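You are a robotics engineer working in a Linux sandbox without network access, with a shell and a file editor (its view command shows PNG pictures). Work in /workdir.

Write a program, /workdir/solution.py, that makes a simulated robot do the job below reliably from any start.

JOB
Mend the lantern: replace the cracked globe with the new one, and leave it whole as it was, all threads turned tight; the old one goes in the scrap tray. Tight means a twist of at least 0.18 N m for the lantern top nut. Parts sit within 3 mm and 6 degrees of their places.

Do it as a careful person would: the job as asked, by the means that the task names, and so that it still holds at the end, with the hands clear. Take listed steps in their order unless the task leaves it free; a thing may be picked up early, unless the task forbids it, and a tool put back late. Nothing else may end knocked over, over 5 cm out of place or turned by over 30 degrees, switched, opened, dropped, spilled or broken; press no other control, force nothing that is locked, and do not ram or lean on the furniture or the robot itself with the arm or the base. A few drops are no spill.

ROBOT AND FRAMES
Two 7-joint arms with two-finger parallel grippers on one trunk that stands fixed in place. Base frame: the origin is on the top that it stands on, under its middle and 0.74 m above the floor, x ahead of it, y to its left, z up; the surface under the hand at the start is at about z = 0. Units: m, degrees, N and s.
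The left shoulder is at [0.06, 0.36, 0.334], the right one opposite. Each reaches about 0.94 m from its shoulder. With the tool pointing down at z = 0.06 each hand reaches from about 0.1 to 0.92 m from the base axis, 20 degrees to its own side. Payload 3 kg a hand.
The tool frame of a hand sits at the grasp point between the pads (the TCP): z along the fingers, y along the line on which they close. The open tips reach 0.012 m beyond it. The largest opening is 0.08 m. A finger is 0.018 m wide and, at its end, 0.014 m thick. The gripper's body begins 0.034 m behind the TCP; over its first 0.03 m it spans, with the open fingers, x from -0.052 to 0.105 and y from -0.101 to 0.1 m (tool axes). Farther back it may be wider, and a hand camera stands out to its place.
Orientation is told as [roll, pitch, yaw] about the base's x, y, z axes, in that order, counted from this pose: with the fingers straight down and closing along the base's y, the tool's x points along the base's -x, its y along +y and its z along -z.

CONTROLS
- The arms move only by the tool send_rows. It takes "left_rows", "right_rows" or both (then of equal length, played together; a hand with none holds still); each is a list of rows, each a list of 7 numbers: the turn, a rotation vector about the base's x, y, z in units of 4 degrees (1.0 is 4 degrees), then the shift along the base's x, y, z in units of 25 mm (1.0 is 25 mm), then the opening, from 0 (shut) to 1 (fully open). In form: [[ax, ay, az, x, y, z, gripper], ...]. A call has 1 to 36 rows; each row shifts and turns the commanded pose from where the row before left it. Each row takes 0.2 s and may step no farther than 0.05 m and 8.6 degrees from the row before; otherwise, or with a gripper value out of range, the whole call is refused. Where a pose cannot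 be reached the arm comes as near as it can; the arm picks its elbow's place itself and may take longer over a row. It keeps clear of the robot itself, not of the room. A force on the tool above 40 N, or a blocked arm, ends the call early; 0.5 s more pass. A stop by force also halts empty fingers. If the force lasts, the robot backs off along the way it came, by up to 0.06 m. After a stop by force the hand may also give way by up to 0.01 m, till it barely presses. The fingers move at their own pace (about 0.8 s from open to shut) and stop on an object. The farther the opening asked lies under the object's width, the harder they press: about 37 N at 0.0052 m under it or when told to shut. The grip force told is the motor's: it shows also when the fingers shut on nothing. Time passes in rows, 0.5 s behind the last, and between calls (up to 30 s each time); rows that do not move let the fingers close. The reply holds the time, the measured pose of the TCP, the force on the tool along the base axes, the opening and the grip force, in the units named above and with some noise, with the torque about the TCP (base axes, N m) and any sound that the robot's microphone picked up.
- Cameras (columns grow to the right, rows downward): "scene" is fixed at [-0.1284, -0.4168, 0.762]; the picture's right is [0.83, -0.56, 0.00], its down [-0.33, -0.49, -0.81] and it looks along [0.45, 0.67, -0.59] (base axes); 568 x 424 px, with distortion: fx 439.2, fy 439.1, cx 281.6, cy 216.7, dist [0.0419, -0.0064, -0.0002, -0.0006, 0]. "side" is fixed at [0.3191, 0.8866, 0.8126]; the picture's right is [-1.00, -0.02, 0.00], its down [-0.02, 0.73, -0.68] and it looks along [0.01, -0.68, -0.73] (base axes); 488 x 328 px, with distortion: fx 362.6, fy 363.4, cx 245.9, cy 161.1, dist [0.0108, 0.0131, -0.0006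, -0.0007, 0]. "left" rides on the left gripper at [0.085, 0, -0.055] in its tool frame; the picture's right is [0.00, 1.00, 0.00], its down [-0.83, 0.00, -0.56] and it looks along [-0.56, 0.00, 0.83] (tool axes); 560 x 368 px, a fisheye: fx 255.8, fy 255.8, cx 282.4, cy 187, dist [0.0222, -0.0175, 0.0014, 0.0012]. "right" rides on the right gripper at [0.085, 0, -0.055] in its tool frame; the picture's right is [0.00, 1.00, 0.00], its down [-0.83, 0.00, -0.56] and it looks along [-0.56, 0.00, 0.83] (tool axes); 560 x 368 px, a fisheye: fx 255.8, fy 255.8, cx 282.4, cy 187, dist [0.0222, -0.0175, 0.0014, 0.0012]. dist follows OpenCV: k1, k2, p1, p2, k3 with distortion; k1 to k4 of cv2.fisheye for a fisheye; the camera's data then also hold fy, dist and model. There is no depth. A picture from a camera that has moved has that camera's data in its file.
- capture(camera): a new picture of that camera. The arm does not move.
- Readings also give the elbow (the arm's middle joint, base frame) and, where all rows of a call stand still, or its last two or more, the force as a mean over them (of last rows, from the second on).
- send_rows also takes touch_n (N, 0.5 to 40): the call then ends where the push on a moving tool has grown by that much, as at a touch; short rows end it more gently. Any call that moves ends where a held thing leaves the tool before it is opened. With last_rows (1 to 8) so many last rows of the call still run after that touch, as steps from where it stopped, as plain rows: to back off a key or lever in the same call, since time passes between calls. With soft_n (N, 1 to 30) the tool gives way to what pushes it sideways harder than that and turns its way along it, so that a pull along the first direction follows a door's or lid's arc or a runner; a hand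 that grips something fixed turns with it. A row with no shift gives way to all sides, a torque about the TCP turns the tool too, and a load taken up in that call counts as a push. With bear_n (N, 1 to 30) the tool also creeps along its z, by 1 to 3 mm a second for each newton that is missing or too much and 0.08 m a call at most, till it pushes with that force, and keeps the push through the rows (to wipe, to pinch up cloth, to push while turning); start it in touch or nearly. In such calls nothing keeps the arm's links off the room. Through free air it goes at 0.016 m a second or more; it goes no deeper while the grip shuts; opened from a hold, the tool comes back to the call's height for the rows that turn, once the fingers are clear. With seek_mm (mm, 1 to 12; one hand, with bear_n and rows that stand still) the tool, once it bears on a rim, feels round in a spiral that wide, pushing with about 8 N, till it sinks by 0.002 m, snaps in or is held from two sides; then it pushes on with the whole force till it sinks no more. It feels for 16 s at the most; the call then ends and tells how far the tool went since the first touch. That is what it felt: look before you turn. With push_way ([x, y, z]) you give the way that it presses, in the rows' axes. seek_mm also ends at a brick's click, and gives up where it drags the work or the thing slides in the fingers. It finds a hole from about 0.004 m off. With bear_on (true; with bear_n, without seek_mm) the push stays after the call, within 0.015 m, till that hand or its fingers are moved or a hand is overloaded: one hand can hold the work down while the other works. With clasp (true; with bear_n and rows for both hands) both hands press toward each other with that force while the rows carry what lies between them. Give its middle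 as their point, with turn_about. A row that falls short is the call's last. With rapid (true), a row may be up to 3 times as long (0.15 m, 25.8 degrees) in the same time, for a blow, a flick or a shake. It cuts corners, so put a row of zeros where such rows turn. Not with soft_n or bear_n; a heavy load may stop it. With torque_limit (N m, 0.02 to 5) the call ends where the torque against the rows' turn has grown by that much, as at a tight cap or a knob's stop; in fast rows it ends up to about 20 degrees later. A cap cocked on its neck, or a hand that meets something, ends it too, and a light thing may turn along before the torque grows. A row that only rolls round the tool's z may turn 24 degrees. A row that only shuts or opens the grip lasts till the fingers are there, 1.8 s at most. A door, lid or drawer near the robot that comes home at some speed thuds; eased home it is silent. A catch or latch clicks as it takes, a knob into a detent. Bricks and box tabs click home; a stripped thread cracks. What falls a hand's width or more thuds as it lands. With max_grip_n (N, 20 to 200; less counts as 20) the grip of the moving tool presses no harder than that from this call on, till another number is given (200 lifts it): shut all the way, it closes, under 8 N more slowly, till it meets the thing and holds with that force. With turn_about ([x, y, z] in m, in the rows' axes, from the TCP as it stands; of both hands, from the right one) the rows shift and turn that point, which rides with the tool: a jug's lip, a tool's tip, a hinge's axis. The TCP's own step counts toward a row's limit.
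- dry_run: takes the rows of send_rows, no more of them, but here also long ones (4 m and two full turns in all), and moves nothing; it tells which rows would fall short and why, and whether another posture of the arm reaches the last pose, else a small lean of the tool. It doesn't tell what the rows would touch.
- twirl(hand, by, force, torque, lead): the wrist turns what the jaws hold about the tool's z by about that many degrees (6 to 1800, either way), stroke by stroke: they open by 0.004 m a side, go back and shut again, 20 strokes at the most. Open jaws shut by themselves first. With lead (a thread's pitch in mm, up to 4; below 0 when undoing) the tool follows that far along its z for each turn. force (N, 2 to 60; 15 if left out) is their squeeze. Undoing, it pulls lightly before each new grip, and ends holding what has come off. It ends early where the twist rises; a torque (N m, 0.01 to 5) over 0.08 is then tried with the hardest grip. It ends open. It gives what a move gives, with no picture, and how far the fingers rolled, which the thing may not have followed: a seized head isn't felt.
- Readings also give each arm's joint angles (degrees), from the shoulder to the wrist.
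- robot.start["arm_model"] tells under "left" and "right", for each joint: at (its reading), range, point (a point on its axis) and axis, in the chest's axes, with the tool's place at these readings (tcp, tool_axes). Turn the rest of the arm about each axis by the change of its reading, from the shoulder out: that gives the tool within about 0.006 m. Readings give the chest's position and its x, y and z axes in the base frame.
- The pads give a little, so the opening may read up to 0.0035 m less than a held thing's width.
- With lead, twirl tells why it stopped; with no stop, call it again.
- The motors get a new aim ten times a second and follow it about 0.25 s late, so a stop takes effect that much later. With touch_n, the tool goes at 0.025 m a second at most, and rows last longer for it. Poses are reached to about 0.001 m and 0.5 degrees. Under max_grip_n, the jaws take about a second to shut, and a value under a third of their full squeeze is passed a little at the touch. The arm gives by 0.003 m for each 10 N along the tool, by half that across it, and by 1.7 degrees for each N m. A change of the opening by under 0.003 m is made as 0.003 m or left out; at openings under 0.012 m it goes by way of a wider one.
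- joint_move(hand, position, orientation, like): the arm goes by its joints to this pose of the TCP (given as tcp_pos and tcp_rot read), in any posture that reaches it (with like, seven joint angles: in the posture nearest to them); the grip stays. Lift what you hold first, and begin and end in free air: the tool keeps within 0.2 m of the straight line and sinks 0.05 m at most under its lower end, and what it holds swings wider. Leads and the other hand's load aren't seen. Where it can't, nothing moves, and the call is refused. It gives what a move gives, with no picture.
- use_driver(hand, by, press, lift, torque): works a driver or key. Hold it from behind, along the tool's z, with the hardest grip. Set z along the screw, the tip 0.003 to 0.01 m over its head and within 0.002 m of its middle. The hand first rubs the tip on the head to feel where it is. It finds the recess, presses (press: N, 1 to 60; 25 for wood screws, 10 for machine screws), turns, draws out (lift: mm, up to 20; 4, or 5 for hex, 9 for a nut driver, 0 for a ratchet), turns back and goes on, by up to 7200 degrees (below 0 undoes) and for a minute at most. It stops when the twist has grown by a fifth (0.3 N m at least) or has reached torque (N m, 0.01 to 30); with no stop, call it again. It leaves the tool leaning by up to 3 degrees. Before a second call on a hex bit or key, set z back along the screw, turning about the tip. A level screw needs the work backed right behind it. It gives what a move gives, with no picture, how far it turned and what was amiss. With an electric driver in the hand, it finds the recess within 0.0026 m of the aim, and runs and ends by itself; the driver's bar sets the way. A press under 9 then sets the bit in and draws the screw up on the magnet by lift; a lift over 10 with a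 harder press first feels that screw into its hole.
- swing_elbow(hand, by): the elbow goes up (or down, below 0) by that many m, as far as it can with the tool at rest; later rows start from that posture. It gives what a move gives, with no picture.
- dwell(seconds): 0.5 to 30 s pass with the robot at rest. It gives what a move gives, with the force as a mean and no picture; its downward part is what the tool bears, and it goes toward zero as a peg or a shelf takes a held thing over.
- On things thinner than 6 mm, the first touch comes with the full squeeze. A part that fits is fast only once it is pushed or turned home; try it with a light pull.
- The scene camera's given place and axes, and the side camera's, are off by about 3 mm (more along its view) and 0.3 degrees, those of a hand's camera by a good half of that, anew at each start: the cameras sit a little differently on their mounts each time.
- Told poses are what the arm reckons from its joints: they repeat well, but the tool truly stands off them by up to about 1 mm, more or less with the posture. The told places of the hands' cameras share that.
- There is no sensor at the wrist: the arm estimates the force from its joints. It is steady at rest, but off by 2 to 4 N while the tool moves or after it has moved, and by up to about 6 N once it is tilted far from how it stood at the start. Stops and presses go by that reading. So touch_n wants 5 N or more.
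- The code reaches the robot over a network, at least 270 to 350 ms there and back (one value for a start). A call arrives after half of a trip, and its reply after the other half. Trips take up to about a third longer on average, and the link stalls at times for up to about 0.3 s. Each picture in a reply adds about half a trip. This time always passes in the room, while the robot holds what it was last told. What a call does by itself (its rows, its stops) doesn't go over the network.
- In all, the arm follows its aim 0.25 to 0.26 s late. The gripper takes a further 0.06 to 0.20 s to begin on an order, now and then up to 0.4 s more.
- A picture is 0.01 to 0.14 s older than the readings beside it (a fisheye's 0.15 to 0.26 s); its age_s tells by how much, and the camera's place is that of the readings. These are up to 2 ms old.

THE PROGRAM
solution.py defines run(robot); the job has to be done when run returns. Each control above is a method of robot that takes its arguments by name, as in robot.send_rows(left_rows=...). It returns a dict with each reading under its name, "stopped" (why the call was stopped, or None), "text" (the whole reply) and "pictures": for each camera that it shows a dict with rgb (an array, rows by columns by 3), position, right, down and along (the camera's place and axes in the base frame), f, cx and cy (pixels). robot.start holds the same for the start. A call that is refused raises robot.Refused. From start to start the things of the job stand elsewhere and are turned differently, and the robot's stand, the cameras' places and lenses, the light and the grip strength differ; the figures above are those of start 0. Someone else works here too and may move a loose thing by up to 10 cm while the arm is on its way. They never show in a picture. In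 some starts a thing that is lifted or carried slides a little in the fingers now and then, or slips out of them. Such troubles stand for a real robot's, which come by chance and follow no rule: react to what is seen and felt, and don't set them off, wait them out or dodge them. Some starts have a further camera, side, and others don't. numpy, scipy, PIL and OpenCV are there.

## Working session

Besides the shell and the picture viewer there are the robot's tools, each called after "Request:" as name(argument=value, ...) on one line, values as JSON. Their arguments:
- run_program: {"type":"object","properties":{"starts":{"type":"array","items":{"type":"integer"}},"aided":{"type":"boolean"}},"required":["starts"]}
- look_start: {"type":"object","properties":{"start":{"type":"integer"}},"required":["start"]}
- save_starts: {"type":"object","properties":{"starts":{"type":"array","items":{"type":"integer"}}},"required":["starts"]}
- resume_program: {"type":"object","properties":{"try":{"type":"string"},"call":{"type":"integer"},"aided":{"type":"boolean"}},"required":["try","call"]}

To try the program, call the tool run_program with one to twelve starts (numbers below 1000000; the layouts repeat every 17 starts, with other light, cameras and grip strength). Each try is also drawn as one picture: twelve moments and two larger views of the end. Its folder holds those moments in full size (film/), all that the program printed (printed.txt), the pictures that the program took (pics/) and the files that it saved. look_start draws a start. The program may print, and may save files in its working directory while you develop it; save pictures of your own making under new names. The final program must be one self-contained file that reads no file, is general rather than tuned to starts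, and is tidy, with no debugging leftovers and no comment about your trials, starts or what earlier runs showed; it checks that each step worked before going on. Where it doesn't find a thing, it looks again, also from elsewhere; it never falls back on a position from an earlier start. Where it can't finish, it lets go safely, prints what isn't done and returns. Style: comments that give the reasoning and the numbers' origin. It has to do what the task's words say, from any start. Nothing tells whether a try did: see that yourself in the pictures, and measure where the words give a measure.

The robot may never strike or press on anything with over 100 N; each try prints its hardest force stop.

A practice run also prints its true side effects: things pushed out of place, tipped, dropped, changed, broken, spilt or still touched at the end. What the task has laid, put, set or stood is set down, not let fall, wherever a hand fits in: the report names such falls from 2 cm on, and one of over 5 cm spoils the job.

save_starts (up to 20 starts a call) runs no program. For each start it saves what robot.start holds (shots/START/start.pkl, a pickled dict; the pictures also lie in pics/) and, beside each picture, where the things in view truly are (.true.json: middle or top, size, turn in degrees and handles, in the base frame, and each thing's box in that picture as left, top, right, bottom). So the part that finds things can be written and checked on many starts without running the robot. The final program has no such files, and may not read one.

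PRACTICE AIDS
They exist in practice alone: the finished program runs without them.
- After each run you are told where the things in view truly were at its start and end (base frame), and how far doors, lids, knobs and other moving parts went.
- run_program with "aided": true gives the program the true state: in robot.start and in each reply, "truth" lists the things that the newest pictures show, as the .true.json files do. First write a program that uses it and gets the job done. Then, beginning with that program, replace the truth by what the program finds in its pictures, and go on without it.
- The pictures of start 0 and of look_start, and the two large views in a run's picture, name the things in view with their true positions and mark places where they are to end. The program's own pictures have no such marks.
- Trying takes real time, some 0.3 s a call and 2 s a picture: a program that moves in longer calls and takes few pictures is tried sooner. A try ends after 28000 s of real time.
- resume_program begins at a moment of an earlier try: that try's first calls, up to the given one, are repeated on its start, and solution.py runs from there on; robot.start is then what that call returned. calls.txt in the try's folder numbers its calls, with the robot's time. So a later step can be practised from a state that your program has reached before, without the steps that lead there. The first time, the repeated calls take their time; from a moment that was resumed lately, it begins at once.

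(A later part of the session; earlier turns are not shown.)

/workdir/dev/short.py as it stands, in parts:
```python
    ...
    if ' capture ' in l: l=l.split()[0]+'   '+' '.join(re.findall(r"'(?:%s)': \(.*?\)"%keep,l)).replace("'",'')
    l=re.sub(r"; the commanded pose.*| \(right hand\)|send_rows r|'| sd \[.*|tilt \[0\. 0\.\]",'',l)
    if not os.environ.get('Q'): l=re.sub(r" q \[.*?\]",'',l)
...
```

Request:
run_program(starts=[34,35,36,38,39,40,41,42,43,44,45,48], aided=true)

```text
start 34: the program ran to its end; ended at 813 s after 547 calls; force stops 0; side effects: lamp nut is still touched; picture: runs/023_start34/film.png
truly, at the start (base frame, m): gas lantern base middle [0.329, 0.187, 0.099], turned -11.0 degrees; new globe middle [0.209, 0.178, 0.035], turned -62.0 degrees; vent ring middle [0.329, 0.187, 0.152], turned -11.0 degrees; lantern hood middle [0.329, 0.187, 0.174], turned -11.0 degrees; lantern top nut middle [0.329, 0.187, 0.193], turned -11.0 degrees; cracked globe middle [0.329, 0.187, 0.112], turned -11.0 degrees; scrap tray top [0.27, -0.06, 0.004], turned -90.0 degrees; leaflet middle [0.567, 0.426, 0.133], turned -78.0 degrees
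truly, at the end (base frame, m): gas lantern base middle [0.33, 0.186, 0.099], turned -9.0 degrees; new globe middle [0.209, 0.178, 0.035], turned -62.0 degrees; lantern hood middle [0.33, 0.185, 0.175], turned -9.0 degrees; lantern top nut middle [0.491, 0.064, 0.007], turned 33.0 degrees; cracked globe middle [0.33, 0.185, 0.112], turned -9.0 degrees; scrap tray top [0.27, -0.06, 0.004], turned -90.0 degrees; scrap tray middle [0.27, -0.06, 0.015], turned -90.0 degrees; leaflet middle [0.567, 0.426, 0.133], turned -78.0 degrees
Trying again: the hand was stopped: stopped in row 18.
Trying again: the hand was stopped: stopped in row 18.
Trying again: the hand was stopped: stopped in row 17.
Trying again: the hand was stopped: stopped in row 18.
Trying again: the hand was stopped: stopped in row 17.
Trying again: the hand was stopped: stopped in row 18.
Trying again: the hand was stopped: stopped in row 18.
Trying again: the hand was stopped: stopped in row 18.
Trying again: the hand was stopped: stopped in row 18.
Trying again: the hand was stopped: stopped in row 17.
Trying again: the hand was stopped: stopped in row 18.
Trying again: the hand was stopped: stopped in row 18.
Trying again: the hand was stopped: stopped in row 18.
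Trying again: the hand was stopped: stopped in row 17.
Trying again: the hand was stopped: stopped in row 18.
Trying again: the hand was stopped: stopped in row 18.
Trying again: the hand was stopped: stopped in row 18.
Trying again: the hand was stopped: stopped in row 18.
Trying again: the hand was stopped: stopped in row 18.
Trying again: the hand was stopped: stopped in row 18.
Trying again: the hand was stopped: stopped in row 18.
Trying again: the hand was stopped: stopped in row 17.
Trying again: the hand was stopped: stopped in row 16.
Trying again: the hand was stopped: stopped in row 18.
Trying again: the hand was stopped: stopped in row 16.
Trying again: the hand was stopped: stopped in row 17.
Trying again: the hand was stopped: stopped in row 18.
Trying again: the hand was stopped: stopped in row 18.
Trying again: the hand was stopped: stopped in row 18.
Trying again: the hand was stopped: stopped in row 18.
Trying again: the hand was stopped: stopped in row 18.
Trying again: the hand was stopped: stopped in row 17.
Trying again: the hand was stopped: stopped in row 18.
Trying again: the hand was stopped: stopped in row 17.
While stopping: the hand was stopped: stopped in row 18.
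While stopping: the hand was stopped: stopped in row 3.
Not done, as too much went wrong: the new globe is not on the lantern; the nut is not on the lantern; the old globe is not in the tray; the nut is not tight.

start 35: the program ran to its end; ended at 945 s after 625 calls; force stops 1, the hardest at 40 N; side effects: lamp nut is still touched; picture: runs/023_start35/film.png
truly, at the start (base frame, m): gas lantern base middle [0.278, 0.079, 0.099], turned -42.0 degrees; new globe middle [0.123, 0.197, 0.035], turned -84.0 degrees; vent ring middle [0.278, 0.079, 0.152], turned -42.0 degrees; lantern hood middle [0.278, 0.079, 0.174], turned -42.0 degrees; lantern top nut middle [0.278, 0.079, 0.193], turned -42.0 degrees; cracked globe middle [0.278, 0.079, 0.112], turned -42.0 degrees; scrap tray top [0.27, -0.16, 0.004], turned -90.0 degrees; leaflet middle [0.607, 0.33, 0.133], turned -87.0 degrees
truly, at the end (base frame, m): gas lantern base middle [0.28, 0.078, 0.099], turned -41.0 degrees; new globe middle [0.123, 0.197, 0.035], turned -84.0 degrees; lantern hood middle [0.28, 0.078, 0.175], turned -41.0 degrees; lantern top nut middle [0.46, -0.022, 0.007], turned 111.0 degrees; cracked globe middle [0.28, 0.077, 0.112], turned -41.0 degrees; scrap tray top [0.27, -0.16, 0.004], turned -90.0 degrees; scrap tray middle [0.27, -0.16, 0.015], turned -90.0 degrees; leaflet middle [0.607, 0.33, 0.133], turned -87.0 degrees
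Trying again: the hand was stopped: stopped in row 17.
Trying again: the hand was stopped: stopped in row 17.
Trying again: the hand was stopped: stopped in row 17.
Trying again: the hand was stopped: stopped in row 17.
Trying again: the hand was stopped: stopped in row 17.
Trying again: the hand was stopped: stopped in row 17.
Trying again: the hand was stopped: stopped in row 18.
Trying again: the hand was stopped: stopped in row 17.
Trying again: the hand was stopped: stopped in row 18.
Trying again: the hand was stopped: stopped in row 17.
Trying again: the hand was stopped: stopped in row 18.
Trying again: the hand was stopped: stopped in row 18.
Trying again: the hand was stopped: stopped in row 18.
Trying again: the hand was stopped: stopped in row 17.
Trying again: the hand was stopped: stopped in row 17.
Trying again: the hand was stopped: stopped in row 18.
Trying again: the hand was stopped: stopped in row 17.
Trying again: the hand was stopped: stopped in row 18.
Trying again: the hand was stopped: stopped in row 18.
Trying again: the hand was stopped: stopped in row 17.
Trying again: the hand was stopped: stopped in row 17.
Trying again: the hand was stopped: stopped in row 17.
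Trying again: the hand was stopped: stopped in row 18.
Trying again: the hand was stopped: stopped in row 17.
Trying again: the hand was stopped: stopped in row 17.
Trying again: the hand was stopped: stopped in row 18.
Trying again: the hand was stopped: stopped in row 18.
Trying again: the hand was stopped: stopped in row 17.
Trying again: the hand was stopped: stopped in row 18.
Trying again: the hand was stopped: stopped in row 17.
Trying again: the hand was stopped: stopped in row 17.
Trying again: the hand was stopped: stopped in row 17.
Trying again: the hand was stopped: stopped in row 17.
Trying again: the hand was stopped: stopped in row 17.
While stopping: the hand was stopped: stopped in row 18.
While stopping: the hand was stopped: stopped in row 3.
Not done, as too much went wrong: the new globe is not on the lantern; the nut is not on the lantern; the old globe is not in the tray; the nut is not tight.

start 36: the program ran to its end; ended at 904 s after 617 calls; force stops 0; side effects: lamp nut is still touched; picture: runs/023_start36/film.png
truly, at the start (base frame, m): gas lantern base middle [0.207, 0.118, 0.099], turned -153.0 degrees; new globe middle [0.336, 0.104, 0.035], turned -125.0 degrees; vent ring middle [0.207, 0.118, 0.152], turned -153.0 degrees; lantern hood middle [0.207, 0.118, 0.174], turned -153.0 degrees; lantern top nut middle [0.207, 0.118, 0.193], turned -153.0 degrees; cracked globe middle [0.207, 0.118, 0.112], turned -153.0 degrees; scrap tray top [0.336, -0.091, 0.004], turned -63.0 degrees; leaflet middle [0.596, 0.244, 0.133], turned -94.0 degrees; scrap tray middle [0.336, -0.091, 0.015], turned -63.0 degrees
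truly, at the end (base frame, m): gas lantern base middle [0.211, 0.124, 0.099], turned -27.0 degrees; new globe middle [0.336, 0.104, 0.035], turned -125.0 degrees; lantern hood middle [0.211, 0.124, 0.175], turned -27.0 degrees; lantern top nut middle [0.571, -0.155, 0.007], turned 105.0 degrees; cracked globe middle [0.211, 0.124, 0.112], turned -27.0 degrees; scrap tray top [0.336, -0.091, 0.004], turned -63.0 degrees; scrap tray middle [0.336, -0.091, 0.015], turned -63.0 degrees; potted parsley middle [0.68, -0.527, 0.121], turned -69.0 degrees; leaflet middle [0.596, 0.244, 0.133], turned -94.0 degrees
Trying again: the hand was stopped: stopped in row 18.
Trying again: the hand was stopped: stopped in row 17.
Trying again: the hand was stopped: stopped in row 18.
Trying again: the hand was stopped: stopped in row 17.
Trying again: the hand was stopped: stopped in row 19.
Trying again: the hand was stopped: stopped in row 18.
Trying again: the hand was stopped: stopped in row 18.
Trying again: the hand was stopped: stopped in row 18.
Trying again: the hand was stopped: stopped in row 18.
Trying again: the hand was stopped: stopped in row 18.
Trying again: the hand was stopped: stopped in row 18.
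Trying again: the hand was stopped: stopped in row 18.
Trying again: the hand was stopped: stopped in row 18.
Trying again: the hand was stopped: stopped in row 18.
Trying again: the hand was stopped: stopped in row 18.
Trying again: the hand was stopped: stopped in row 18.
Trying again: the hand was stopped: stopped in row 18.
Trying again: the hand was stopped: stopped in row 18.
Trying again: the hand was stopped: stopped in row 18.
Trying again: the hand was stopped: stopped in row 18.
Trying again: the hand was stopped: stopped in row 18.
Trying again: the hand was stopped: stopped in row 18.
Trying again: the hand was stopped: stopped in row 18.
Trying again: the hand was stopped: stopped in row 18.
Trying again: the hand was stopped: stopped in row 18.
Trying again: the hand was stopped: stopped in row 18.
Trying again: the hand was stopped: stopped in row 18.
Trying again: the hand was stopped: stopped in row 18.
Trying again: the hand was stopped: stopped in row 18.
Trying again: the hand was stopped: stopped in row 18.
Trying again: the hand was stopped: stopped in row 18.
Trying again: the hand was stopped: stopped in row 18.
Trying again: the hand was stopped: stopped in row 18.
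Trying again: the hand was stopped: stopped in row 18.
While stopping: the hand was stopped: stopped in row 18.
While stopping: the hand was stopped: stopped in row 3.
Not done, as too much went wrong: the new globe is not on the lantern; the nut is not on the lantern; the old globe is not in the tray; the nut is not tight.

start 38: the program ran to its end; ended at 858 s after 560 calls; force stops 0; side effects: lamp nut is still touched; picture: runs/023_start38/film.png
truly, at the start (base frame, m): gas lantern base middle [0.275, 0.11, 0.099], turned -62.0 degrees; new globe middle [0.218, 0.18, 0.035], turned -88.0 degrees; lantern hood middle [0.275, 0.11, 0.174], turned -62.0 degrees; lantern top nut middle [0.275, 0.11, 0.193], turned -62.0 degrees; cracked globe middle [0.275, 0.11, 0.112], turned -62.0 degrees; scrap tray top [0.27, -0.16, 0.004], turned -90.0 degrees; leaflet middle [0.562, 0.245, 0.133], turned -77.0 degrees
truly, at the end (base frame, m): gas lantern base middle [0.275, 0.11, 0.099], turned -61.0 degrees; new globe middle [0.218, 0.18, 0.035], turned -88.0 degrees; lantern hood middle [0.275, 0.11, 0.175], turned -61.0 degrees; lantern top nut middle [0.395, -0.009, 0.007], turned -80.0 degrees; cracked globe middle [0.275, 0.11, 0.112], turned -61.0 degrees; scrap tray top [0.27, -0.16, 0.004], turned -90.0 degrees; scrap tray middle [0.27, -0.16, 0.015], turned -90.0 degrees; leaflet middle [0.562, 0.245, 0.133], turned -77.0 degrees
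Trying again: the hand was stopped: stopped in row 17.
Trying again: the hand was stopped: stopped in row 18.
Trying again: the hand was stopped: stopped in row 17.
Trying again: the hand was stopped: stopped in row 18.
Trying again: the hand was stopped: stopped in row 17.
Trying again: the hand was stopped: stopped in row 18.
Trying again: the hand was stopped: stopped in row 18.
Trying again: the hand was stopped: stopped in row 18.
Trying again: the hand was stopped: stopped in row 18.
Trying again: the hand was stopped: stopped in row 18.
Trying again: the hand was stopped: stopped in row 18.
Trying again: the hand was stopped: stopped in row 18.
Trying again: the hand was stopped: stopped in row 18.
Trying again: the hand was stopped: stopped in row 18.
Trying again: the hand was stopped: stopped in row 18.
Trying again: the hand was stopped: stopped in row 18.
Trying again: the hand was stopped: stopped in row 17.
Trying again: the hand was stopped: stopped in row 17.
Trying again: the hand was stopped: stopped in row 18.
Trying again: the hand was stopped: stopped in row 18.
Trying again: the hand was stopped: stopped in row 18.
Trying again: the hand was stopped: stopped in row 18.
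Trying again: the hand was stopped: stopped in row 18.
Trying again: the hand was stopped: stopped in row 17.
Trying again: the hand was stopped: stopped in row 18.
Trying again: the hand was stopped: stopped in row 18.
Trying again: the hand was stopped: stopped in row 18.
Trying again: the hand was stopped: stopped in row 18.
Trying again: the hand was stopped: stopped in row 18.
Trying again: the hand was stopped: stopped in row 18.
Trying again: the hand was stopped: stopped in row 18.
Trying again: the hand was stopped: stopped in row 18.
Trying again: the hand was stopped: stopped in row 18.
Trying again: the hand was stopped: stopped in row 18.
While stopping: the hand was stopped: stopped in row 17.
While stopping: the hand was stopped: stopped in row 3.
Not done, as too much went wrong: the new globe is not on the lantern; the nut is not on the lantern; the old globe is not in the tray; the nut is not tight.

start 39: the program ran to its end; ended at 767 s after 540 calls; force stops 0; side effects: lamp nut is still touched; picture: runs/023_start39/film.png
truly, at the start (base frame, m): gas lantern base middle [0.548, 0.17, 0.099], turned 25.0 degrees; new globe middle [0.406, 0.009, 0.035], turned 64.0 degrees; lantern hood middle [0.548, 0.17, 0.174], turned 25.0 degrees; lantern top nut middle [0.548, 0.17, 0.193], turned 25.0 degrees; cracked globe middle [0.548, 0.17, 0.112], turned 25.0 degrees; scrap tray top [0.38, 0.31, 0.004], turned 90.0 degrees; leaflet middle [0.179, -0.02, 0.133], turned 87.0 degrees; scrap tray middle [0.38, 0.31, 0.015], turned 90.0 degrees
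truly, at the end (base frame, m): gas lantern base middle [0.549, 0.17, 0.099], turned 26.0 degrees; new globe middle [0.406, 0.009, 0.035], turned 64.0 degrees; lantern hood middle [0.55, 0.17, 0.175], turned 26.0 degrees; lantern top nut middle [0.59, -0.031, 0.007], turned -53.0 degrees; cracked globe middle [0.55, 0.17, 0.112], turned 26.0 degrees; scrap tray top [0.38, 0.31, 0.004], turned 90.0 degrees; scrap tray middle [0.38, 0.31, 0.015], turned 90.0 degrees; leaflet middle [0.179, -0.02, 0.133], turned 87.0 degrees
Trying again: the hand was stopped: stopped in row 18.
Trying again: the hand was stopped: stopped in row 16.
Trying again: the hand was stopped: stopped in row 17.
Trying again: the hand was stopped: stopped in row 18.
Trying again: the hand was stopped: stopped in row 18.
Trying again: the hand was stopped: stopped in row 18.
Trying again: the hand was stopped: stopped in row 17.
Trying again: the hand was stopped: stopped in row 16.
Trying again: the hand was stopped: stopped in row 18.
Trying again: the hand was stopped: stopped in row 18.
Trying again: the hand was stopped: stopped in row 17.
Trying again: the hand was stopped: stopped in row 17.
Trying again: the hand was stopped: stopped in row 17.
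Trying again: the hand was stopped: stopped in row 17.
Trying again: the hand was stopped: stopped in row 17.
Trying again: the hand was stopped: stopped in row 17.
Trying again: the hand was stopped: stopped in row 17.
Trying again: the hand was stopped: stopped in row 18.
Trying again: the hand was stopped: stopped in row 17.
Trying again: the hand was stopped: stopped in row 17.
Trying again: the hand was stopped: stopped in row 17.
Trying again: the hand was stopped: stopped in row 17.
Trying again: the hand was stopped: stopped in row 18.
Trying again: the hand was stopped: stopped in row 18.
Trying again: the hand was stopped: stopped in row 17.
Trying again: the hand was stopped: stopped in row 17.
Trying again: the hand was stopped: stopped in row 18.
Trying again: the hand was stopped: stopped in row 17.
Trying again: the hand was stopped: stopped in row 17.
Trying again: the hand was stopped: stopped in row 18.
Trying again: the hand was stopped: stopped in row 17.
Trying again: the hand was stopped: stopped in row 17.
Trying again: the hand was stopped: stopped in row 17.
Trying again: the hand was stopped: stopped in row 17.
While stopping: the hand was stopped: stopped in row 18.
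While stopping: the hand was stopped: stopped in row 3.
Not done, as too much went wrong: the new globe is not on the lantern; the nut is not on the lantern; the old globe is not in the tray; the nut is not tight.

start 40: the program ran to its end; ended at 989 s after 656 calls; force stops 2, the hardest at 42 N; side effects: lamp nut is still touched; picture: runs/023_start40/film.png
truly, at the start (base frame, m): gas lantern base middle [0.197, 0.097, 0.099], turned -111.0 degrees; new globe middle [0.283, 0.17, 0.035], turned -72.0 degrees; lantern hood middle [0.197, 0.097, 0.174], turned -111.0 degrees; lantern top nut middle [0.197, 0.097, 0.193], turned -111.0 degrees; cracked globe middle [0.197, 0.097, 0.112], turned -111.0 degrees; scrap tray top [0.32, -0.11, 0.004], turned -90.0 degrees; leaflet middle [0.61, 0.366, 0.133], turned -100.0 degrees
truly, at the end (base frame, m): gas lantern base middle [0.208, 0.103, 0.099], turned -99.0 degrees; new globe middle [0.283, 0.17, 0.035], turned -72.0 degrees; lantern hood middle [0.208, 0.104, 0.175], turned -99.0 degrees; lantern top nut middle [0.409, 0.063, 0.007], turned -148.0 degrees; cracked globe middle [0.208, 0.104, 0.112], turned -99.0 degrees; scrap tray top [0.32, -0.11, 0.004], turned -90.0 degrees; scrap tray middle [0.32, -0.11, 0.015], turned -90.0 degrees; leaflet middle [0.61, 0.366, 0.133], turned -100.0 degrees
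Trying again: the hand was stopped: stopped in row 3.
Trying again: the hand was stopped: stopped in row 18.
Trying again: the hand was stopped: stopped in row 18.
Trying again: the hand was stopped: stopped in row 17.
Trying again: the hand was stopped: stopped in row 16.
Trying again: the hand was stopped: stopped in row 17.
Trying again: the hand was stopped: stopped in row 18.
Trying again: the hand was stopped: stopped in row 19.
Trying again: the hand was stopped: stopped in row 17.
Trying again: the hand was stopped: stopped in row 18.
Trying again: the hand was stopped: stopped in row 18.
Trying again: the hand was stopped: stopped in row 18.
Trying again: the hand was stopped: stopped in row 17.
Trying again: the hand was stopped: stopped in row 16.
Trying again: the hand was stopped: stopped in row 16.
Trying again: the hand was stopped: stopped in row 18.
Trying again: the hand was stopped: stopped in row 18.
Trying again: the hand was stopped: stopped in row 18.
Trying again: the hand was stopped: stopped in row 18.
Trying again: the hand was stopped: stopped in row 17.
Trying again: the hand was stopped: stopped in row 18.
Trying again: the hand was stopped: stopped in row 18.
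Trying again: the hand was stopped: stopped in row 16.
Trying again: the hand was stopped: stopped in row 17.
Trying again: the hand was stopped: stopped in row 17.
Trying again: the hand was stopped: stopped in row 17.
Trying again: the hand was stopped: stopped in row 17.
Trying again: the hand was stopped: stopped in row 17.
Trying again: the hand was stopped: stopped in row 18.
Trying again: the hand was stopped: stopped in row 17.
Trying again: the hand was stopped: stopped in row 17.
Trying again: the hand was stopped: stopped in row 17.
Trying again: the hand was stopped: stopped in row 17.
Trying again: the hand was stopped: stopped in row 18.
While stopping: the hand was stopped: stopped in row 18.
While stopping: the hand was stopped: stopped in row 3.
Not done, as too much went wrong: the new globe is not on the lantern; the nut is not on the lantern; the old globe is not in the tray; the nut is not tight.

start 41: the program ran to its end; ended at 878 s after 619 calls; force stops 0; side effects: lamp nut is still touched; picture: runs/023_start41/film.png
truly, at the start (base frame, m): gas lantern base middle [0.3, 0.071, 0.099], turned -43.0 degrees; new globe middle [0.272, 0.202, 0.035], turned -60.0 degrees; vent ring middle [0.3, 0.071, 0.152], turned -43.0 degrees; lantern hood middle [0.3, 0.071, 0.174], turned -43.0 degrees; lantern top nut middle [0.3, 0.071, 0.193], turned -43.0 degrees; cracked globe middle [0.3, 0.071, 0.112], turned -43.0 degrees; scrap tray top [0.27, -0.16, 0.004], turned -90.0 degrees; leaflet middle [0.529, 0.247, 0.133], turned -89.0 degrees; potted parsley middle [0.63, -0.477, 0.121], turned -69.0 degrees; leaflet middle [0.931, 0.05, 0.133], turned 90.0 degrees
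truly, at the end (base frame, m): gas lantern base middle [0.308, 0.077, 0.099], turned -35.0 degrees; new globe middle [0.272, 0.202, 0.035], turned -60.0 degrees; vent ring middle [0.308, 0.076, 0.152], turned -34.0 degrees; lantern hood middle [0.308, 0.076, 0.175], turned -34.0 degrees; lantern top nut middle [0.508, -0.143, 0.007], turned -22.0 degrees; cracked globe middle [0.308, 0.077, 0.112], turned -35.0 degrees; scrap tray middle [0.27, -0.16, 0.015], turned -90.0 degrees; potted parsley middle [0.63, -0.477, 0.121], turned -69.0 degrees; leaflet middle [0.529, 0.247, 0.133], turned -89.0 degrees
Trying again: the hand was stopped: stopped in row 17.
Trying again: the hand was stopped: stopped in row 17.
Trying again: the hand was stopped: stopped in row 16.
Trying again: the hand was stopped: stopped in row 18.
Trying again: the hand was stopped: stopped in row 18.
Trying again: the hand was stopped: stopped in row 17.
Trying again: the hand was stopped: stopped in row 17.
Trying again: the hand was stopped: stopped in row 17.
Trying again: the hand was stopped: stopped in row 17.
Trying again: the hand was stopped: stopped in row 17.
Trying again: the hand was stopped: stopped in row 17.
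Trying again: the hand was stopped: stopped in row 17.
Trying again: the hand was stopped: stopped in row 18.
Trying again: the hand was stopped: stopped in row 18.
Trying again: the hand was stopped: stopped in row 16.
Trying again: the hand was stopped: stopped in row 16.
Trying again: the hand was stopped: stopped in row 18.
Trying again: the hand was stopped: stopped in row 17.
Trying again: the hand was stopped: stopped in row 18.
Trying again: the hand was stopped: stopped in row 17.
Trying again: the hand was stopped: stopped in row 16.
Trying again: the hand was stopped: stopped in row 17.
Trying again: the hand was stopped: stopped in row 14.
Trying again: the hand was stopped: stopped in row 17.
Trying again: the hand was stopped: stopped in row 17.
Trying again: the hand was stopped: stopped in row 17.
Trying again: the hand was stopped: stopped in row 18.
Trying again: the hand was stopped: stopped in row 18.
Trying again: the hand was stopped: stopped in row 18.
Trying again: the hand was stopped: stopped in row 17.
Trying again: the hand was stopped: stopped in row 17.
Trying again: the hand was stopped: stopped in row 17.
Trying again: the hand was stopped: stopped in row 17.
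Trying again: the hand was stopped: stopped in row 18.
While stopping: the hand was stopped: stopped in row 17.
While stopping: the hand was stopped: stopped in row 3.
Not done, as too much went wrong: the new globe is not on the lantern; the nut is not on the lantern; the old globe is not in the tray; the nut is not tight.

start 42: the program ran to its end; ended at 916 s after 628 calls; force stops 0; side effects: lamp nut is still touched; picture: runs/023_start42/film.png
truly, at the start (base frame, m): gas lantern base middle [0.269, 0.07, 0.099], turned -158.0 degrees; new globe middle [0.436, 0.154, 0.035], turned -110.0 degrees; lantern hood middle [0.269, 0.07, 0.174], turned -158.0 degrees; lantern top nut middle [0.269, 0.07, 0.193], turned -158.0 degrees; cracked globe middle [0.269, 0.07, 0.112], turned -158.0 degrees; scrap tray top [0.32, -0.21, 0.004], turned -90.0 degrees; leaflet middle [0.63, 0.301, 0.133], turned -101.0 degrees
truly, at the end (base frame, m): gas lantern base middle [0.285, 0.082, 0.099], turned -133.0 degrees; new globe middle [0.436, 0.154, 0.035], turned -110.0 degrees; lantern hood middle [0.285, 0.082, 0.175], turned -133.0 degrees; lantern top nut middle [0.446, -0.018, 0.007], turned -43.0 degrees; cracked globe middle [0.285, 0.082, 0.112], turned -133.0 degrees; scrap tray top [0.32, -0.21, 0.004], turned -90.0 degrees; scrap tray middle [0.32, -0.21, 0.015], turned -90.0 degrees; leaflet middle [0.63, 0.301, 0.133], turned -101.0 degrees
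Trying again: the hand was stopped: stopped in row 19.
Trying again: the hand was stopped: stopped in row 18.
Trying again: the hand was stopped: stopped in row 18.
Trying again: the hand was stopped: stopped in row 18.
Trying again: the hand was stopped: stopped in row 18.
Trying again: the hand was stopped: stopped in row 18.
Trying again: the hand was stopped: stopped in row 18.
Trying again: the hand was stopped: stopped in row 17.
Trying again: the hand was stopped: stopped in row 17.
Trying again: the hand was stopped: stopped in row 17.
Trying again: the hand was stopped: stopped in row 16.
Trying again: the hand was stopped: stopped in row 17.
Trying again: the hand was stopped: stopped in row 17.
Trying again: the hand was stopped: stopped in row 18.
Trying again: the hand was stopped: stopped in row 17.
Trying again: the hand was stopped: stopped in row 18.
Trying again: the hand was stopped: stopped in row 18.
Trying again: the hand was stopped: stopped in row 17.
Trying again: the hand was stopped: stopped in row 17.
Trying again: the hand was stopped: stopped in row 18.
Trying again: the hand was stopped: stopped in row 17.
Trying again: the hand was stopped: stopped in row 17.
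Trying again: the hand was stopped: stopped in row 18.
Trying again: the hand was stopped: stopped in row 17.
Trying again: the hand was stopped: stopped in row 18.
Trying again: the hand was stopped: stopped in row 17.
Trying again: the hand was stopped: stopped in row 18.
Trying again: the hand was stopped: stopped in row 17.
Trying again: the hand was stopped: stopped in row 18.
Trying again: the hand was stopped: stopped in row 18.
Trying again: the hand was stopped: stopped in row 17.
Trying again: the hand was stopped: stopped in row 17.
Trying again: the hand was stopped: stopped in row 18.
Trying again: the hand was stopped: stopped in row 17.
While stopping: the hand was stopped: stopped in row 18.
While stopping: the hand was stopped: stopped in row 3.
Not done, as too much went wrong: the new globe is not on the lantern; the nut is not on the lantern; the old globe is not in the tray; the nut is not tight.

start 43: the program ran to its end; ended at 885 s after 606 calls; force stops 1, the hardest at 40 N; side effects: lamp nut is still touched; picture: runs/023_start43/film.png
truly, at the start (base frame, m): gas lantern base middle [0.273, 0.08, 0.099], turned -138.0 degrees; new globe middle [0.383, 0.065, 0.035], turned -108.0 degrees; lantern hood middle [0.273, 0.08, 0.174], turned -138.0 degrees; lantern top nut middle [0.273, 0.08, 0.193], turned -138.0 degrees; cracked globe middle [0.273, 0.08, 0.112], turned -138.0 degrees; scrap tray top [0.255, -0.147, 0.004], turned 62.0 degrees; leaflet middle [0.62, 0.203, 0.133], turned -104.0 degrees
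truly, at the end (base frame, m): gas lantern base middle [0.281, 0.087, 0.099], turned -126.0 degrees; new globe middle [0.383, 0.065, 0.035], turned -108.0 degrees; lantern hood middle [0.28, 0.087, 0.175], turned -125.0 degrees; lantern top nut middle [0.5, -0.152, 0.007], turned -22.0 degrees; cracked globe middle [0.28, 0.087, 0.112], turned -125.0 degrees; scrap tray top [0.255, -0.147, 0.004], turned 62.0 degrees; scrap tray middle [0.255, -0.147, 0.015], turned 62.0 degrees; leaflet middle [0.62, 0.203, 0.133], turned -104.0 degrees
Trying again: the hand was stopped: stopped in row 17.
Trying again: the hand was stopped: stopped in row 18.
Trying again: the hand was stopped: stopped in row 17.
Trying again: the hand was stopped: stopped in row 18.
Trying again: the hand was stopped: stopped in row 17.
Trying again: the hand was stopped: stopped in row 17.
Trying again: the hand was stopped: stopped in row 18.
Trying again: the hand was stopped: stopped in row 18.
Trying again: the hand was stopped: stopped in row 17.
Trying again: the hand was stopped: stopped in row 18.
Trying again: the hand was stopped: stopped in row 18.
Trying again: the hand was stopped: stopped in row 18.
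Trying again: the hand was stopped: stopped in row 18.
Trying again: the hand was stopped: stopped in row 17.
Trying again: the hand was stopped: stopped in row 17.
Trying again: the hand was stopped: stopped in row 17.
Trying again: the hand was stopped: stopped in row 17.
Trying again: the hand was stopped: stopped in row 18.
Trying again: the hand was stopped: stopped in row 17.
Trying again: the hand was stopped: stopped in row 18.
Trying again: the hand was stopped: stopped in row 18.
Trying again: the hand was stopped: stopped in row 17.
Trying again: the hand was stopped: stopped in row 18.
Trying again: the hand was stopped: stopped in row 18.
Trying again: the hand was stopped: stopped in row 17.
Trying again: the hand was stopped: stopped in row 17.
Trying again: the hand was stopped: stopped in row 18.
Trying again: the hand was stopped: stopped in row 18.
Trying again: the hand was stopped: stopped in row 16.
Trying again: the hand was stopped: stopped in row 17.
Trying again: the hand was stopped: stopped in row 17.
Trying again: the hand was stopped: stopped in row 18.
Trying again: the hand was stopped: stopped in row 15.
Trying again: the hand was stopped: stopped in row 18.
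While stopping: the hand was stopped: stopped in row 17.
While stopping: the hand was stopped: stopped in row 2.
Not done, as too much went wrong: the new globe is not on the lantern; the nut is not on the lantern; the old globe is not in the tray; the nut is not tight.

start 44: the program ran to its end; ended at 830 s after 554 calls; force stops 0; side effects: lamp nut is still touched; picture: runs/023_start44/film.png
truly, at the start (base frame, m): gas lantern base middle [0.31, 0.141, 0.099], turned -71.0 degrees; new globe middle [0.245, 0.342, 0.035], turned -81.0 degrees; vent ring middle [0.31, 0.141, 0.152], turned -71.0 degrees; lantern hood middle [0.31, 0.141, 0.174], turned -71.0 degrees; lantern top nut middle [0.31, 0.141, 0.193], turned -71.0 degrees; cracked globe middle [0.31, 0.141, 0.112], turned -71.0 degrees; scrap tray top [0.27, -0.06, 0.004], turned -90.0 degrees; leaflet middle [0.611, 0.326, 0.133], turned -90.0 degrees
truly, at the end (base frame, m): gas lantern base middle [0.32, 0.147, 0.099], turned -58.0 degrees; new globe middle [0.245, 0.342, 0.035], turned -81.0 degrees; vent ring middle [0.32, 0.147, 0.152], turned -58.0 degrees; lantern hood middle [0.32, 0.147, 0.175], turned -58.0 degrees; lantern top nut middle [0.501, -0.032, 0.007], turned 23.0 degrees; cracked globe middle [0.319, 0.148, 0.112], turned -58.0 degrees; scrap tray top [0.27, -0.06, 0.004], turned -90.0 degrees; scrap tray middle [0.27, -0.06, 0.015], turned -90.0 degrees; leaflet middle [0.611, 0.326, 0.133], turned -90.0 degrees; potted parsley middle [0.629, -0.378, 0.121], turned -69.0 degrees
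Trying again: the hand was stopped: stopped in row 18.
Trying again: the hand was stopped: stopped in row 19.
Trying again: the hand was stopped: stopped in row 18.
Trying again: the hand was stopped: stopped in row 18.
Trying again: the hand was stopped: stopped in row 17.
Trying again: the hand was stopped: stopped in row 17.
Trying again: the hand was stopped: stopped in row 18.
Trying again: the hand was stopped: stopped in row 18.
Trying again: the hand was stopped: stopped in row 18.
Trying again: the hand was stopped: stopped in row 18.
Trying again: the hand was stopped: stopped in row 17.
Trying again: the hand was stopped: stopped in row 17.
Trying again: the hand was stopped: stopped in row 18.
Trying again: the hand was stopped: stopped in row 17.
Trying again: the hand was stopped: stopped in row 17.
Trying again: the hand was stopped: stopped in row 18.
Trying again: the hand was stopped: stopped in row 17.
Trying again: the hand was stopped: stopped in row 18.
Trying again: the hand was stopped: stopped in row 18.
Trying again: the hand was stopped: stopped in row 18.
Trying again: the hand was stopped: stopped in row 18.
Trying again: the hand was stopped: stopped in row 18.
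Trying again: the hand was stopped: stopped in row 18.
Trying again: the hand was stopped: stopped in row 18.
Trying again: the hand was stopped: stopped in row 17.
Trying again: the hand was stopped: stopped in row 17.
Trying again: the hand was stopped: stopped in row 18.
Trying again: the hand was stopped: stopped in row 18.
Trying again: the hand was stopped: stopped in row 18.
Trying again: the hand was stopped: stopped in row 17.
Trying again: the hand was stopped: stopped in row 17.
Trying again: the hand was stopped: stopped in row 18.
Trying again: the hand was stopped: stopped in row 17.
Trying again: the hand was stopped: stopped in row 18.
While stopping: the hand was stopped: stopped in row 18.
While stopping: the hand was stopped: stopped in row 3.
Not done, as too much went wrong: the new globe is not on the lantern; the nut is not on the lantern; the old globe is not in the tray; the nut is not tight.

start 45: the program ran to its end; ended at 893 s after 596 calls; force stops 0; side effects: lamp hood is still touched; picture: runs/023_start45/film.png
truly, at the start (base frame, m): gas lantern base middle [0.376, 0.183, 0.099], turned -49.0 degrees; new globe middle [0.415, 0.283, 0.035], turned -75.0 degrees; lantern hood middle [0.376, 0.183, 0.174], turned -49.0 degrees; lantern top nut middle [0.376, 0.183, 0.193], turned -49.0 degrees; cracked globe middle [0.376, 0.183, 0.112], turned -49.0 degrees; scrap tray top [0.32, -0.06, 0.004], turned -90.0 degrees; leaflet middle [0.623, 0.268, 0.133], turned -85.0 degrees
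truly, at the end (base frame, m): gas lantern base middle [0.386, 0.188, 0.099], turned -35.0 degrees; new globe middle [0.415, 0.283, 0.035], turned -75.0 degrees; vent ring middle [0.386, 0.189, 0.152], turned -36.0 degrees; lantern hood middle [0.546, -0.112, 0.013], turned 180.0 degrees; lantern top nut middle [0.227, 0.109, 0.007], turned 161.0 degrees; cracked globe middle [0.386, 0.189, 0.112], turned -35.0 degrees; scrap tray top [0.32, -0.06, 0.004], turned -90.0 degrees; scrap tray middle [0.32, -0.06, 0.015], turned -90.0 degrees; potted parsley middle [0.679, -0.378, 0.121], turned -69.0 degrees; leaflet middle [0.623, 0.268, 0.133], turned -85.0 degrees
Trying again: the hand was stopped: stopped in row 18.
Trying again: the hand was stopped: stopped in row 17.
Trying again: the hand was stopped: stopped in row 18.
Trying again: the hand was stopped: stopped in row 18.
Trying again: the hand was stopped: stopped in row 17.
Trying again: the hand was stopped: stopped in row 17.
Trying again: the hand was stopped: stopped in row 17.
Trying again: the hand was stopped: stopped in row 18.
Trying again: the hand was stopped: stopped in row 18.
Trying again: the hand was stopped: stopped in row 16.
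Trying again: the hand was stopped: stopped in row 18.
Trying again: the hand was stopped: stopped in row 17.
Trying again: the hand was stopped: stopped in row 17.
Trying again: the hand was stopped: stopped in row 18.
Trying again: the hand was stopped: stopped in row 18.
Trying again: the hand was stopped: stopped in row 16.
Trying again: the hand was stopped: stopped in row 17.
Trying again: the hand was stopped: stopped in row 15.
Trying again: the hand was stopped: stopped in row 17.
Trying again: the hand was stopped: stopped in row 18.
Trying again: the hand was stopped: stopped in row 18.
Trying again: the hand was stopped: stopped in row 17.
Trying again: the hand was stopped: stopped in row 17.
Trying again: the hand was stopped: stopped in row 17.
Trying again: the hand was stopped: stopped in row 18.
Trying again: the hand was stopped: stopped in row 17.
Trying again: the hand was stopped: stopped in row 17.
Trying again: the hand was stopped: stopped in row 17.
Trying again: the hand was stopped: stopped in row 17.
Trying again: the nut slipped out of the fingers.
Trying again: the hand was stopped: stopped in row 18.
Trying again: the hand was stopped: stopped in row 18.
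Trying again: the hand was stopped: stopped in row 18.
While stopping: the hand was stopped: stopped in row 18.
While stopping: the hand was stopped: stopped in row 3.
Not done, as too much went wrong: the new globe is not on the lantern; the hood is not on the lantern; the nut is not on the lantern; the old globe is not in the tray; the nut is not tight.

start 48: the program ran to its end; ended at 834 s after 527 calls; force stops 2, the hardest at 40 N; side effects: lamp nut is still touched; picture: runs/023_start48/film.png
truly, at the start (base frame, m): gas lantern base middle [0.236, 0.13, 0.099], turned -114.0 degrees; new globe middle [0.267, 0.216, 0.035], turned -122.0 degrees; vent ring middle [0.236, 0.13, 0.152], turned -114.0 degrees; lantern hood middle [0.236, 0.13, 0.174], turned -114.0 degrees; lantern top nut middle [0.236, 0.13, 0.193], turned -114.0 degrees; cracked globe middle [0.236, 0.13, 0.112], turned -114.0 degrees; scrap tray top [0.22, -0.21, 0.004], turned -90.0 degrees; leaflet middle [0.516, 0.277, 0.133], turned -98.0 degrees
truly, at the end (base frame, m): gas lantern base middle [0.239, 0.133, 0.099], turned 53.0 degrees; new globe middle [0.267, 0.216, 0.035], turned -122.0 degrees; vent ring middle [0.239, 0.133, 0.152], turned 54.0 degrees; lantern hood middle [0.239, 0.133, 0.175], turned 54.0 degrees; lantern top nut middle [0.319, -0.026, 0.007], turned 1.0 degrees; cracked globe middle [0.239, 0.133, 0.112], turned 54.0 degrees; scrap tray top [0.22, -0.21, 0.004], turned -90.0 degrees; scrap tray middle [0.22, -0.21, 0.015], turned -90.0 degrees; leaflet middle [0.516, 0.277, 0.133], turned -98.0 degrees
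Trying again: the hand was stopped: stopped in row 18.
Trying again: the hand was stopped: stopped in row 17.
Trying again: the hand was stopped: stopped in row 18.
Trying again: the hand was stopped: stopped in row 18.
Trying again: the hand was stopped: stopped in row 18.
Trying again: the hand was stopped: stopped in row 18.
Trying again: the hand was stopped: stopped in row 17.
Trying again: the hand was stopped: stopped in row 18.
Trying again: the hand was stopped: stopped in row 18.
Trying again: the hand was stopped: stopped in row 18.
Trying again: the hand was stopped: stopped in row 18.
Trying again: the hand was stopped: stopped in row 17.
Trying again: the hand was stopped: stopped in row 18.
Trying again: the hand was stopped: stopped in row 18.
Trying again: the hand was stopped: stopped in row 18.
Trying again: the hand was stopped: stopped in row 18.
Trying again: the hand was stopped: stopped in row 18.
Trying again: the hand was stopped: stopped in row 18.
Trying again: the hand was stopped: stopped in row 18.
Trying again: the hand was stopped: stopped in row 18.
Trying again: the hand was stopped: stopped in row 18.
Trying again: the hand was stopped: stopped in row 18.
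Trying again: the hand was stopped: stopped in row 17.
Trying again: the hand was stopped: stopped in row 17.
Trying again: the hand was stopped: stopped in row 18.
Trying again: the hand was stopped: stopped in row 18.
Trying again: the hand was stopped: stopped in row 18.
Trying again: the hand was stopped: stopped in row 17.
Trying again: the hand was stopped: stopped in row 18.
Trying again: the hand was stopped: stopped in row 17.
Trying again: the hand was stopped: stopped in row 18.
Trying again: the hand was stopped: stopped in row 18.
Trying again: the hand was stopped: stopped in row 18.
Trying again: the hand was stopped: stopped in row 18.
While stopping: the hand was stopped: stopped in row 18.
While stopping: the hand was stopped: stopped in row 3.
Not done, as too much went wrong: the new globe is not on the lantern; the nut is not on the lantern; the old globe is not in the tray; the nut is not tight.
```

```bash
cd /workdir && cat runs/023_*/log.txt | grep -o "stopped in row.*" | sed 's/[0-9.]\+/N/g' | cut -c1-150 | sort | uniq -c; for s in 36 48 42 40; do echo S$s; grep -E "^NUT" runs/023_start$s/log.txt | awk '{printf "%s/%s n%s b%s | ",$2,$4,$7,$11}'; echo; done; grep -c . runs/023_start36/log.txt
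```

```text
    424 stopped in row N (right hand): the force on the tool changed by as much as was asked; the commanded pose now lies on the row's line, as far along as t
      6 stopped in row N (right hand): the force on the tool passed its limit at N N (the readings are from after the stop); the commanded pose is now the mea
      1 stopped in row N (right hand): the held thing left the tool; the commanded pose is now the measured one
     66 stopped in row N') {'base': [N, N, -N], 'old globe': [N, N, N], 'ring': [N, N, N], 'hood': [N, N, N], 'tray': [N, -N, N], 'new globe': [N, N, -N]}
      1 stopped in row N') {'base': [N, N, N], 'old globe': [N, N, N], 'ring': [N, N, N], 'hood': [N, N, N], 'nut': [N, N, N], 'tray': [N, -N, N], 'new globe'
     99 stopped in row N') {'base': [N, N, N], 'old globe': [N, N, N], 'ring': [N, N, N], 'hood': [N, N, N], 'tray': [N, -N, N], 'new globe': [N, N, -N]}
    193 stopped in row N') {'base': [N, N, N], 'old globe': [N, N, N], 'ring': [N, N, N], 'hood': [N, N, N], 'tray': [N, -N, N], 'new globe': [N, N, N]}
     33 stopped in row N') {'base': [N, N, N], 'old globe': [N, N, N], 'ring': [N, N, N], 'hood': [N, N, N], 'tray': [N, N, N], 'new globe': [N, N, N]}
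      2 stopped in row N') {'base': [N, N, N], 'old globe': [N, N, N], 'ring': [N, N, N], 'tray': [N, -N, N], 'new globe': [N, N, N], 'nut': [N, N, -N]}
S36
0.21/-0.5 n-153 b-153 | 0.21/0.5 n46 b-30 | 0.87/0.5 n-61 b-30 | 1.44/1.5 n-169 b-29 | 2.15/2.5 n83 b-29 | 3.03/2.5 n-25 b-28 | 3.87/3.5 n-133 b-28 | 4.67/4.5 n119 b-28 | 5.43/5.5 n4 b-27 | 6.36/5.5 n-111 b-27 | 6.52/5.5 n120 b-27 | 
S48
0.25/-0.5 n-114 b-114 | 0.22/0.5 n140 b52 | 0.71/0.5 n35 b52 | 1.44/1.5 n-57 b52 | 2.19/2.5 n-146 b52 | 2.97/3.5 n121 b52 | 3.66/3.5 n34 b53 | 4.24/4.5 n-60 b53 | 5.16/5.5 n-146 b53 | 6.07/5.5 n121 b53 | 
S42
0.22/-0.5 n-158 b-158 | 0.30/0.5 n72 b-143 | 1.01/1.5 n-34 b-142 | 1.37/1.5 n-142 b-140 | 2.60/2.5 n110 b-139 | 2.80/3.5 n2 b-138 | 3.75/4.5 n-106 b-137 | 4.35/4.5 n146 b-135 | 5.16/5.5 n38 b-134 | 5.60/5.5 n-70 b-133 | 5.19/5.5 n176 b-133 | 
S40
0.29/-0.5 n-111 b-111 | 0.50/0.5 n142 b-105 | 1.82/1.5 n36 b-104 | 2.36/2.5 n-55 b-103 | 1.71/2.5 n-54 b-102 | 2.51/2.5 n-176 b-102 | 3.14/3.5 n68 b-101 | 3.90/4.5 n-67 b-101 | 4.75/4.5 n175 b-100 | 5.29/5.5 n52 b-100 | 5.87/5.5 n-68 b-100 | 6.16/5.5 n172 b-99 | 6.40/5.5 n44 b-99 | 
770
```

```bash
cd /workdir && for s in 36 48 42 44 38; do echo S$s; n=$(grep -n -m1 "^NUT" runs/023_start$s/log.txt | cut -d: -f1); sed -n "$((n+1)),$((n+8))p" runs/023_start$s/log.txt | sed -E "s/ q \[.*\] / /; s/; the commanded.*//; s/send_rows r//" | cut -c1-170 | grep -v "dry"; done; grep -h "passed its limit" runs/023_*/log.txt | cut -c1-190
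```

```text
S36
71 t82.2  1  [0.2063, 0.1198, 0.2468] [0.0, -0.1, -16.9] F [-1.6, 0.0, -1.0] Mz -0.13 w 0.042 0.0 
72 t84.8  9 {'touch_n': 8} [0.2067, 0.1201, 0.2058] [0.0, -0.1, -16.9] F [0.6, -0.5, -0.4] Mz 0.0 w 0.042 0.1 
73 t86.3  1 {'max_grip_n': 200} [0.2064, 0.1195, 0.2054] [0.0, -0.1, -16.9] F [-0.1, -3.1, 0.2] Mz 0.02 w 0.0246 32.5 
74 t87.7  3  [0.2064, 0.1204, 0.2055] [0.0, -0.3, -16.8] F [-2.8, -8.8, 19.2] Mz -0.13 w 0.0246 32.1 
75 t94.8  31  [0.2071, 0.12, 0.2004] [0.0, 0.1, -132.8] F [-1.0, -6.2, 9.1] Mz -0.02 w 0.0244 31.4 
76 t95.8  1  [0.2071, 0.1198, 0.2004] [0.0, 0.2, -132.8] F [-0.6, -3.5, 2.7] Mz -0.04 w 0.0244 32.5 
77 t97.7  1  [0.2071, 0.1198, 0.2003] [-0.1, 0.2, -132.8] F [0.1, -0.3, -1.2] Mz 0.03 w 0.0423 0.0 
78 t99.7  5  [0.2064, 0.1201, 0.2398] [-0.1, 0.2, -132.8] F [0.6, 0.9, -0.9] Mz -0.11 w 0.0423 0.1 
S48
70 t84.3  1  [0.2358, 0.1315, 0.2465] [0.1, 0.0, -19.7] F [-0.6, 0.2, -0.5] Mz 0.06 w 0.042 0.0 
71 t87.0  9 {'touch_n': 8} [0.2363, 0.1314, 0.2046] [0.0, 0.0, -19.7] F [-0.7, 0.3, -0.9] Mz 0.26 w 0.042 0.0 
72 t88.5  1 {'max_grip_n': 200} [0.2363, 0.1309, 0.2048] [0.1, 0.0, -19.7] F [-2.0, -2.3, -1.4] Mz 0.27 w 0.0251 39.6 
73 t90.0  3  [0.2364, 0.1313, 0.2048] [0.1, 0.0, -19.7] F [-4.1, -7.9, 18.0] Mz 0.28 w 0.0251 39.7 
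74 t97.7  34  [0.2365, 0.1317, 0.2005] [0.0, 0.0, -109.6] F [-1.8, -4.8, 9.1] Mz 0.05 w 0.0242 40.2 
75 t98.8  1  [0.2364, 0.1316, 0.2005] [0.0, 0.1, -109.6] F [0.4, 2.8, 1.5] Mz 0.03 w 0.0242 40.0 
76 t100.2  1  [0.2364, 0.1315, 0.2004] [0.0, 0.1, -109.6] F [-1.0, 0.1, -1.1] Mz 0.1 w 0.0421 0.0 
77 t102.0  5  [0.2366, 0.1307, 0.2405] [0.0, 0.2, -109.7] F [-1.8, -0.6, -1.7] Mz -0.04 w 0.0421 0.0 
S42
74 t85.5  1  [0.2683, 0.0718, 0.2478] [-0.1, -0.2, -25.8] F [-0.4, -0.2, 1.0] Mz 0.3 w 0.042 0.1 
75 t88.1  9 {'touch_n': 8} [0.2684, 0.0712, 0.2066] [-0.1, -0.2, -25.8] F [-0.7, -0.8, 2.1] Mz 0.26 w 0.042 0.1 
76 t89.9  1 {'max_grip_n': 200} [0.2682, 0.0707, 0.2064] [-0.1, -0.2, -25.8] F [-2.1, -2.5, 2.0] Mz 0.25 w 0.0247 37.8 
77 t91.3  3  [0.2685, 0.0717, 0.2065] [-0.1, -0.4, -25.8] F [-4.8, -9.0, 24.1] Mz 0.27 w 0.0247 38.1 
78 t98.3  31  [0.2721, 0.0749, 0.2087] [0.0, 1.0, -141.8] F [5.7, 6.0, 19.8] Mz 0.19 w 0.024 37.7 
79 t100.0  4  [0.2694, 0.0721, 0.2094] [-0.1, 0.7, -141.7] F [1.4, 3.8, 2.2] Mz 0.21 w 0.024 38.1 
80 t102.2  1  [0.2697, 0.0721, 0.2091] [-0.1, 0.7, -141.8] F [-1.0, -0.9, 1.7] Mz 0.27 w 0.042 0.0 
81 t104.1  5  [0.2685, 0.0712, 0.2488] [-0.2, 0.2, -141.8] F [-2.5, 1.4, 0.4] Mz 0.07 w 0.042 0.1 
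S44
71 t84.4  1  [0.3087, 0.1426, 0.2482] [0.0, -0.1, -26.4] F [-1.2, -4.8, -0.3] Mz -0.16 w 0.0422 0.0 
72 t87.1  9 {'touch_n': 8} [0.3089, 0.1427, 0.2062] [0.0, -0.1, -26.4] F [-0.6, -1.5, 0.1] Mz 0.01 w 0.0422 0.1 
73 t88.6  1 {'max_grip_n': 200} [0.309, 0.1419, 0.2065] [0.0, -0.1, -26.4] F [-1.4, -4.1, 0.0] Mz 0.01 w 0.0241 42.9 
74 t90.2  3  [0.3091, 0.142, 0.2065] [0.0, -0.2, -26.5] F [-4.2, -9.5, 17.9] Mz -0.07 w 0.0241 42.6 
75 t97.8  34  [0.3125, 0.1438, 0.2068] [0.0, 0.5, -119.7] F [5.0, -3.5, 16.0] Mz -0.01 w 0.0245 42.9 
76 t99.3  3  [0.311, 0.1425, 0.2074] [0.1, 0.3, -119.7] F [2.7, -1.2, 1.4] Mz 0.0 w 0.0245 42.9 
77 t101.4  1  [0.3112, 0.1428, 0.207] [0.0, 0.3, -119.7] F [-1.5, -2.0, 0.8] Mz -0.04 w 0.0425 0.1 
78 t103.3  5  [0.3088, 0.1421, 0.2463] [0.0, 0.3, -119.7] F [-0.4, -1.8, 0.9] Mz -0.13 w 0.0425 0.1 
S38
71 t81.1  1  [0.2759, 0.108, 0.2465] [0.0, 0.0, -24.7] F [-0.2, -0.8, -0.8] Mz 0.03 w 0.042 0.0 
72 t83.7  9 {'touch_n': 8} [0.2749, 0.1089, 0.2054] [0.0, 0.0, -24.7] F [-0.8, 0.0, -0.4] Mz 0.05 w 0.042 0.0 
73 t85.1  1 {'max_grip_n': 200} [0.2752, 0.1092, 0.2057] [-0.2, 0.0, -24.7] F [0.6, 2.7, 0.5] Mz 0.03 w 0.024 34.7 
74 t86.5  3  [0.2757, 0.1102, 0.2054] [-0.3, -0.1, -24.7] F [-1.1, 0.3, 17.2] Mz 0.04 w 0.024 33.8 
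75 t93.5  31  [0.2744, 0.1105, 0.2066] [-0.1, 0.2, -139.4] F [-6.2, -6.2, 25.4] Mz 0.09 w 0.024 34.3 
76 t95.0  3  [0.2744, 0.1101, 0.2067] [0.1, 0.2, -139.4] F [-1.7, 3.8, 2.6] Mz 0.06 w 0.024 33.5 
77 t96.6  1  [0.2742, 0.1103, 0.2065] [0.1, 0.1, -139.4] F [-0.2, -0.7, -1.1] Mz 0.06 w 0.042 0.0 
78 t98.5  5  [0.2754, 0.1085, 0.2458] [0.1, 0.2, -139.4] F [-0.7, 1.1, -2.6] Mz -0.01 w 0.042 0.1 
546 t837.2 send_rows r 18 {'touch_n': 6} [0.4601, -0.0219, 0.0138] [-0.2, 0.0, -4.8] F [0.7, 2.1, 0.2] Mz -0.03 w 0.0244 32.6 q [-100, -40, 145, 126, 50, 29, 11] stopped in row 17 (right han
134 t201.8 send_rows r 3  [0.2054, 0.1031, 0.2094] [-0.7, 0.0, -16.9] F [-0.9, -4.1, 5.1] Mz 0.09 w 0.0241 33.1 q [-10, 1, 83, 138, -2, 42, 91] stopped in row 3 (right hand): the force on th
521 t800.5 send_rows r 18 {'touch_n': 6} [0.408, 0.0634, 0.0136] [-0.3, 0.2, 110.7] F [-1.0, 0.0, 2.2] Mz 0.03 w 0.0245 32.9 q [-93, -41, 148, 122, 45, 29, -91] stopped in row 16 (right hand
325 t519.9 send_rows r 18 {'touch_n': 6} [0.5019, -0.1533, 0.0135] [0.1, -0.1, 174.9] F [1.3, 0.9, -1.3] Mz 0.08 w 0.0251 39.7 q [-123, -33, 154, 134, 42, 21, -180] stopped in row 17 (right 
403 t654.9 send_rows r 18 {'touch_n': 6} [0.3184, -0.0269, 0.013] [0.0, -0.2, 37.1] F [-2.6, -0.3, -0.6] Mz 0.02 w 0.0242 39.9 q [61, 24, -5, 149, 17, 8, 3] stopped in row 18 (right hand): t
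465 t745.4 send_rows r 18 {'touch_n': 6} [0.3188, -0.0266, 0.0133] [0.0, -0.3, 7.2] F [-1.9, 0.2, -1.2] Mz 0.04 w 0.0242 40.1 q [75, 25, -15, 147, 36, 10, 18] stopped in row 17 (right hand):
```

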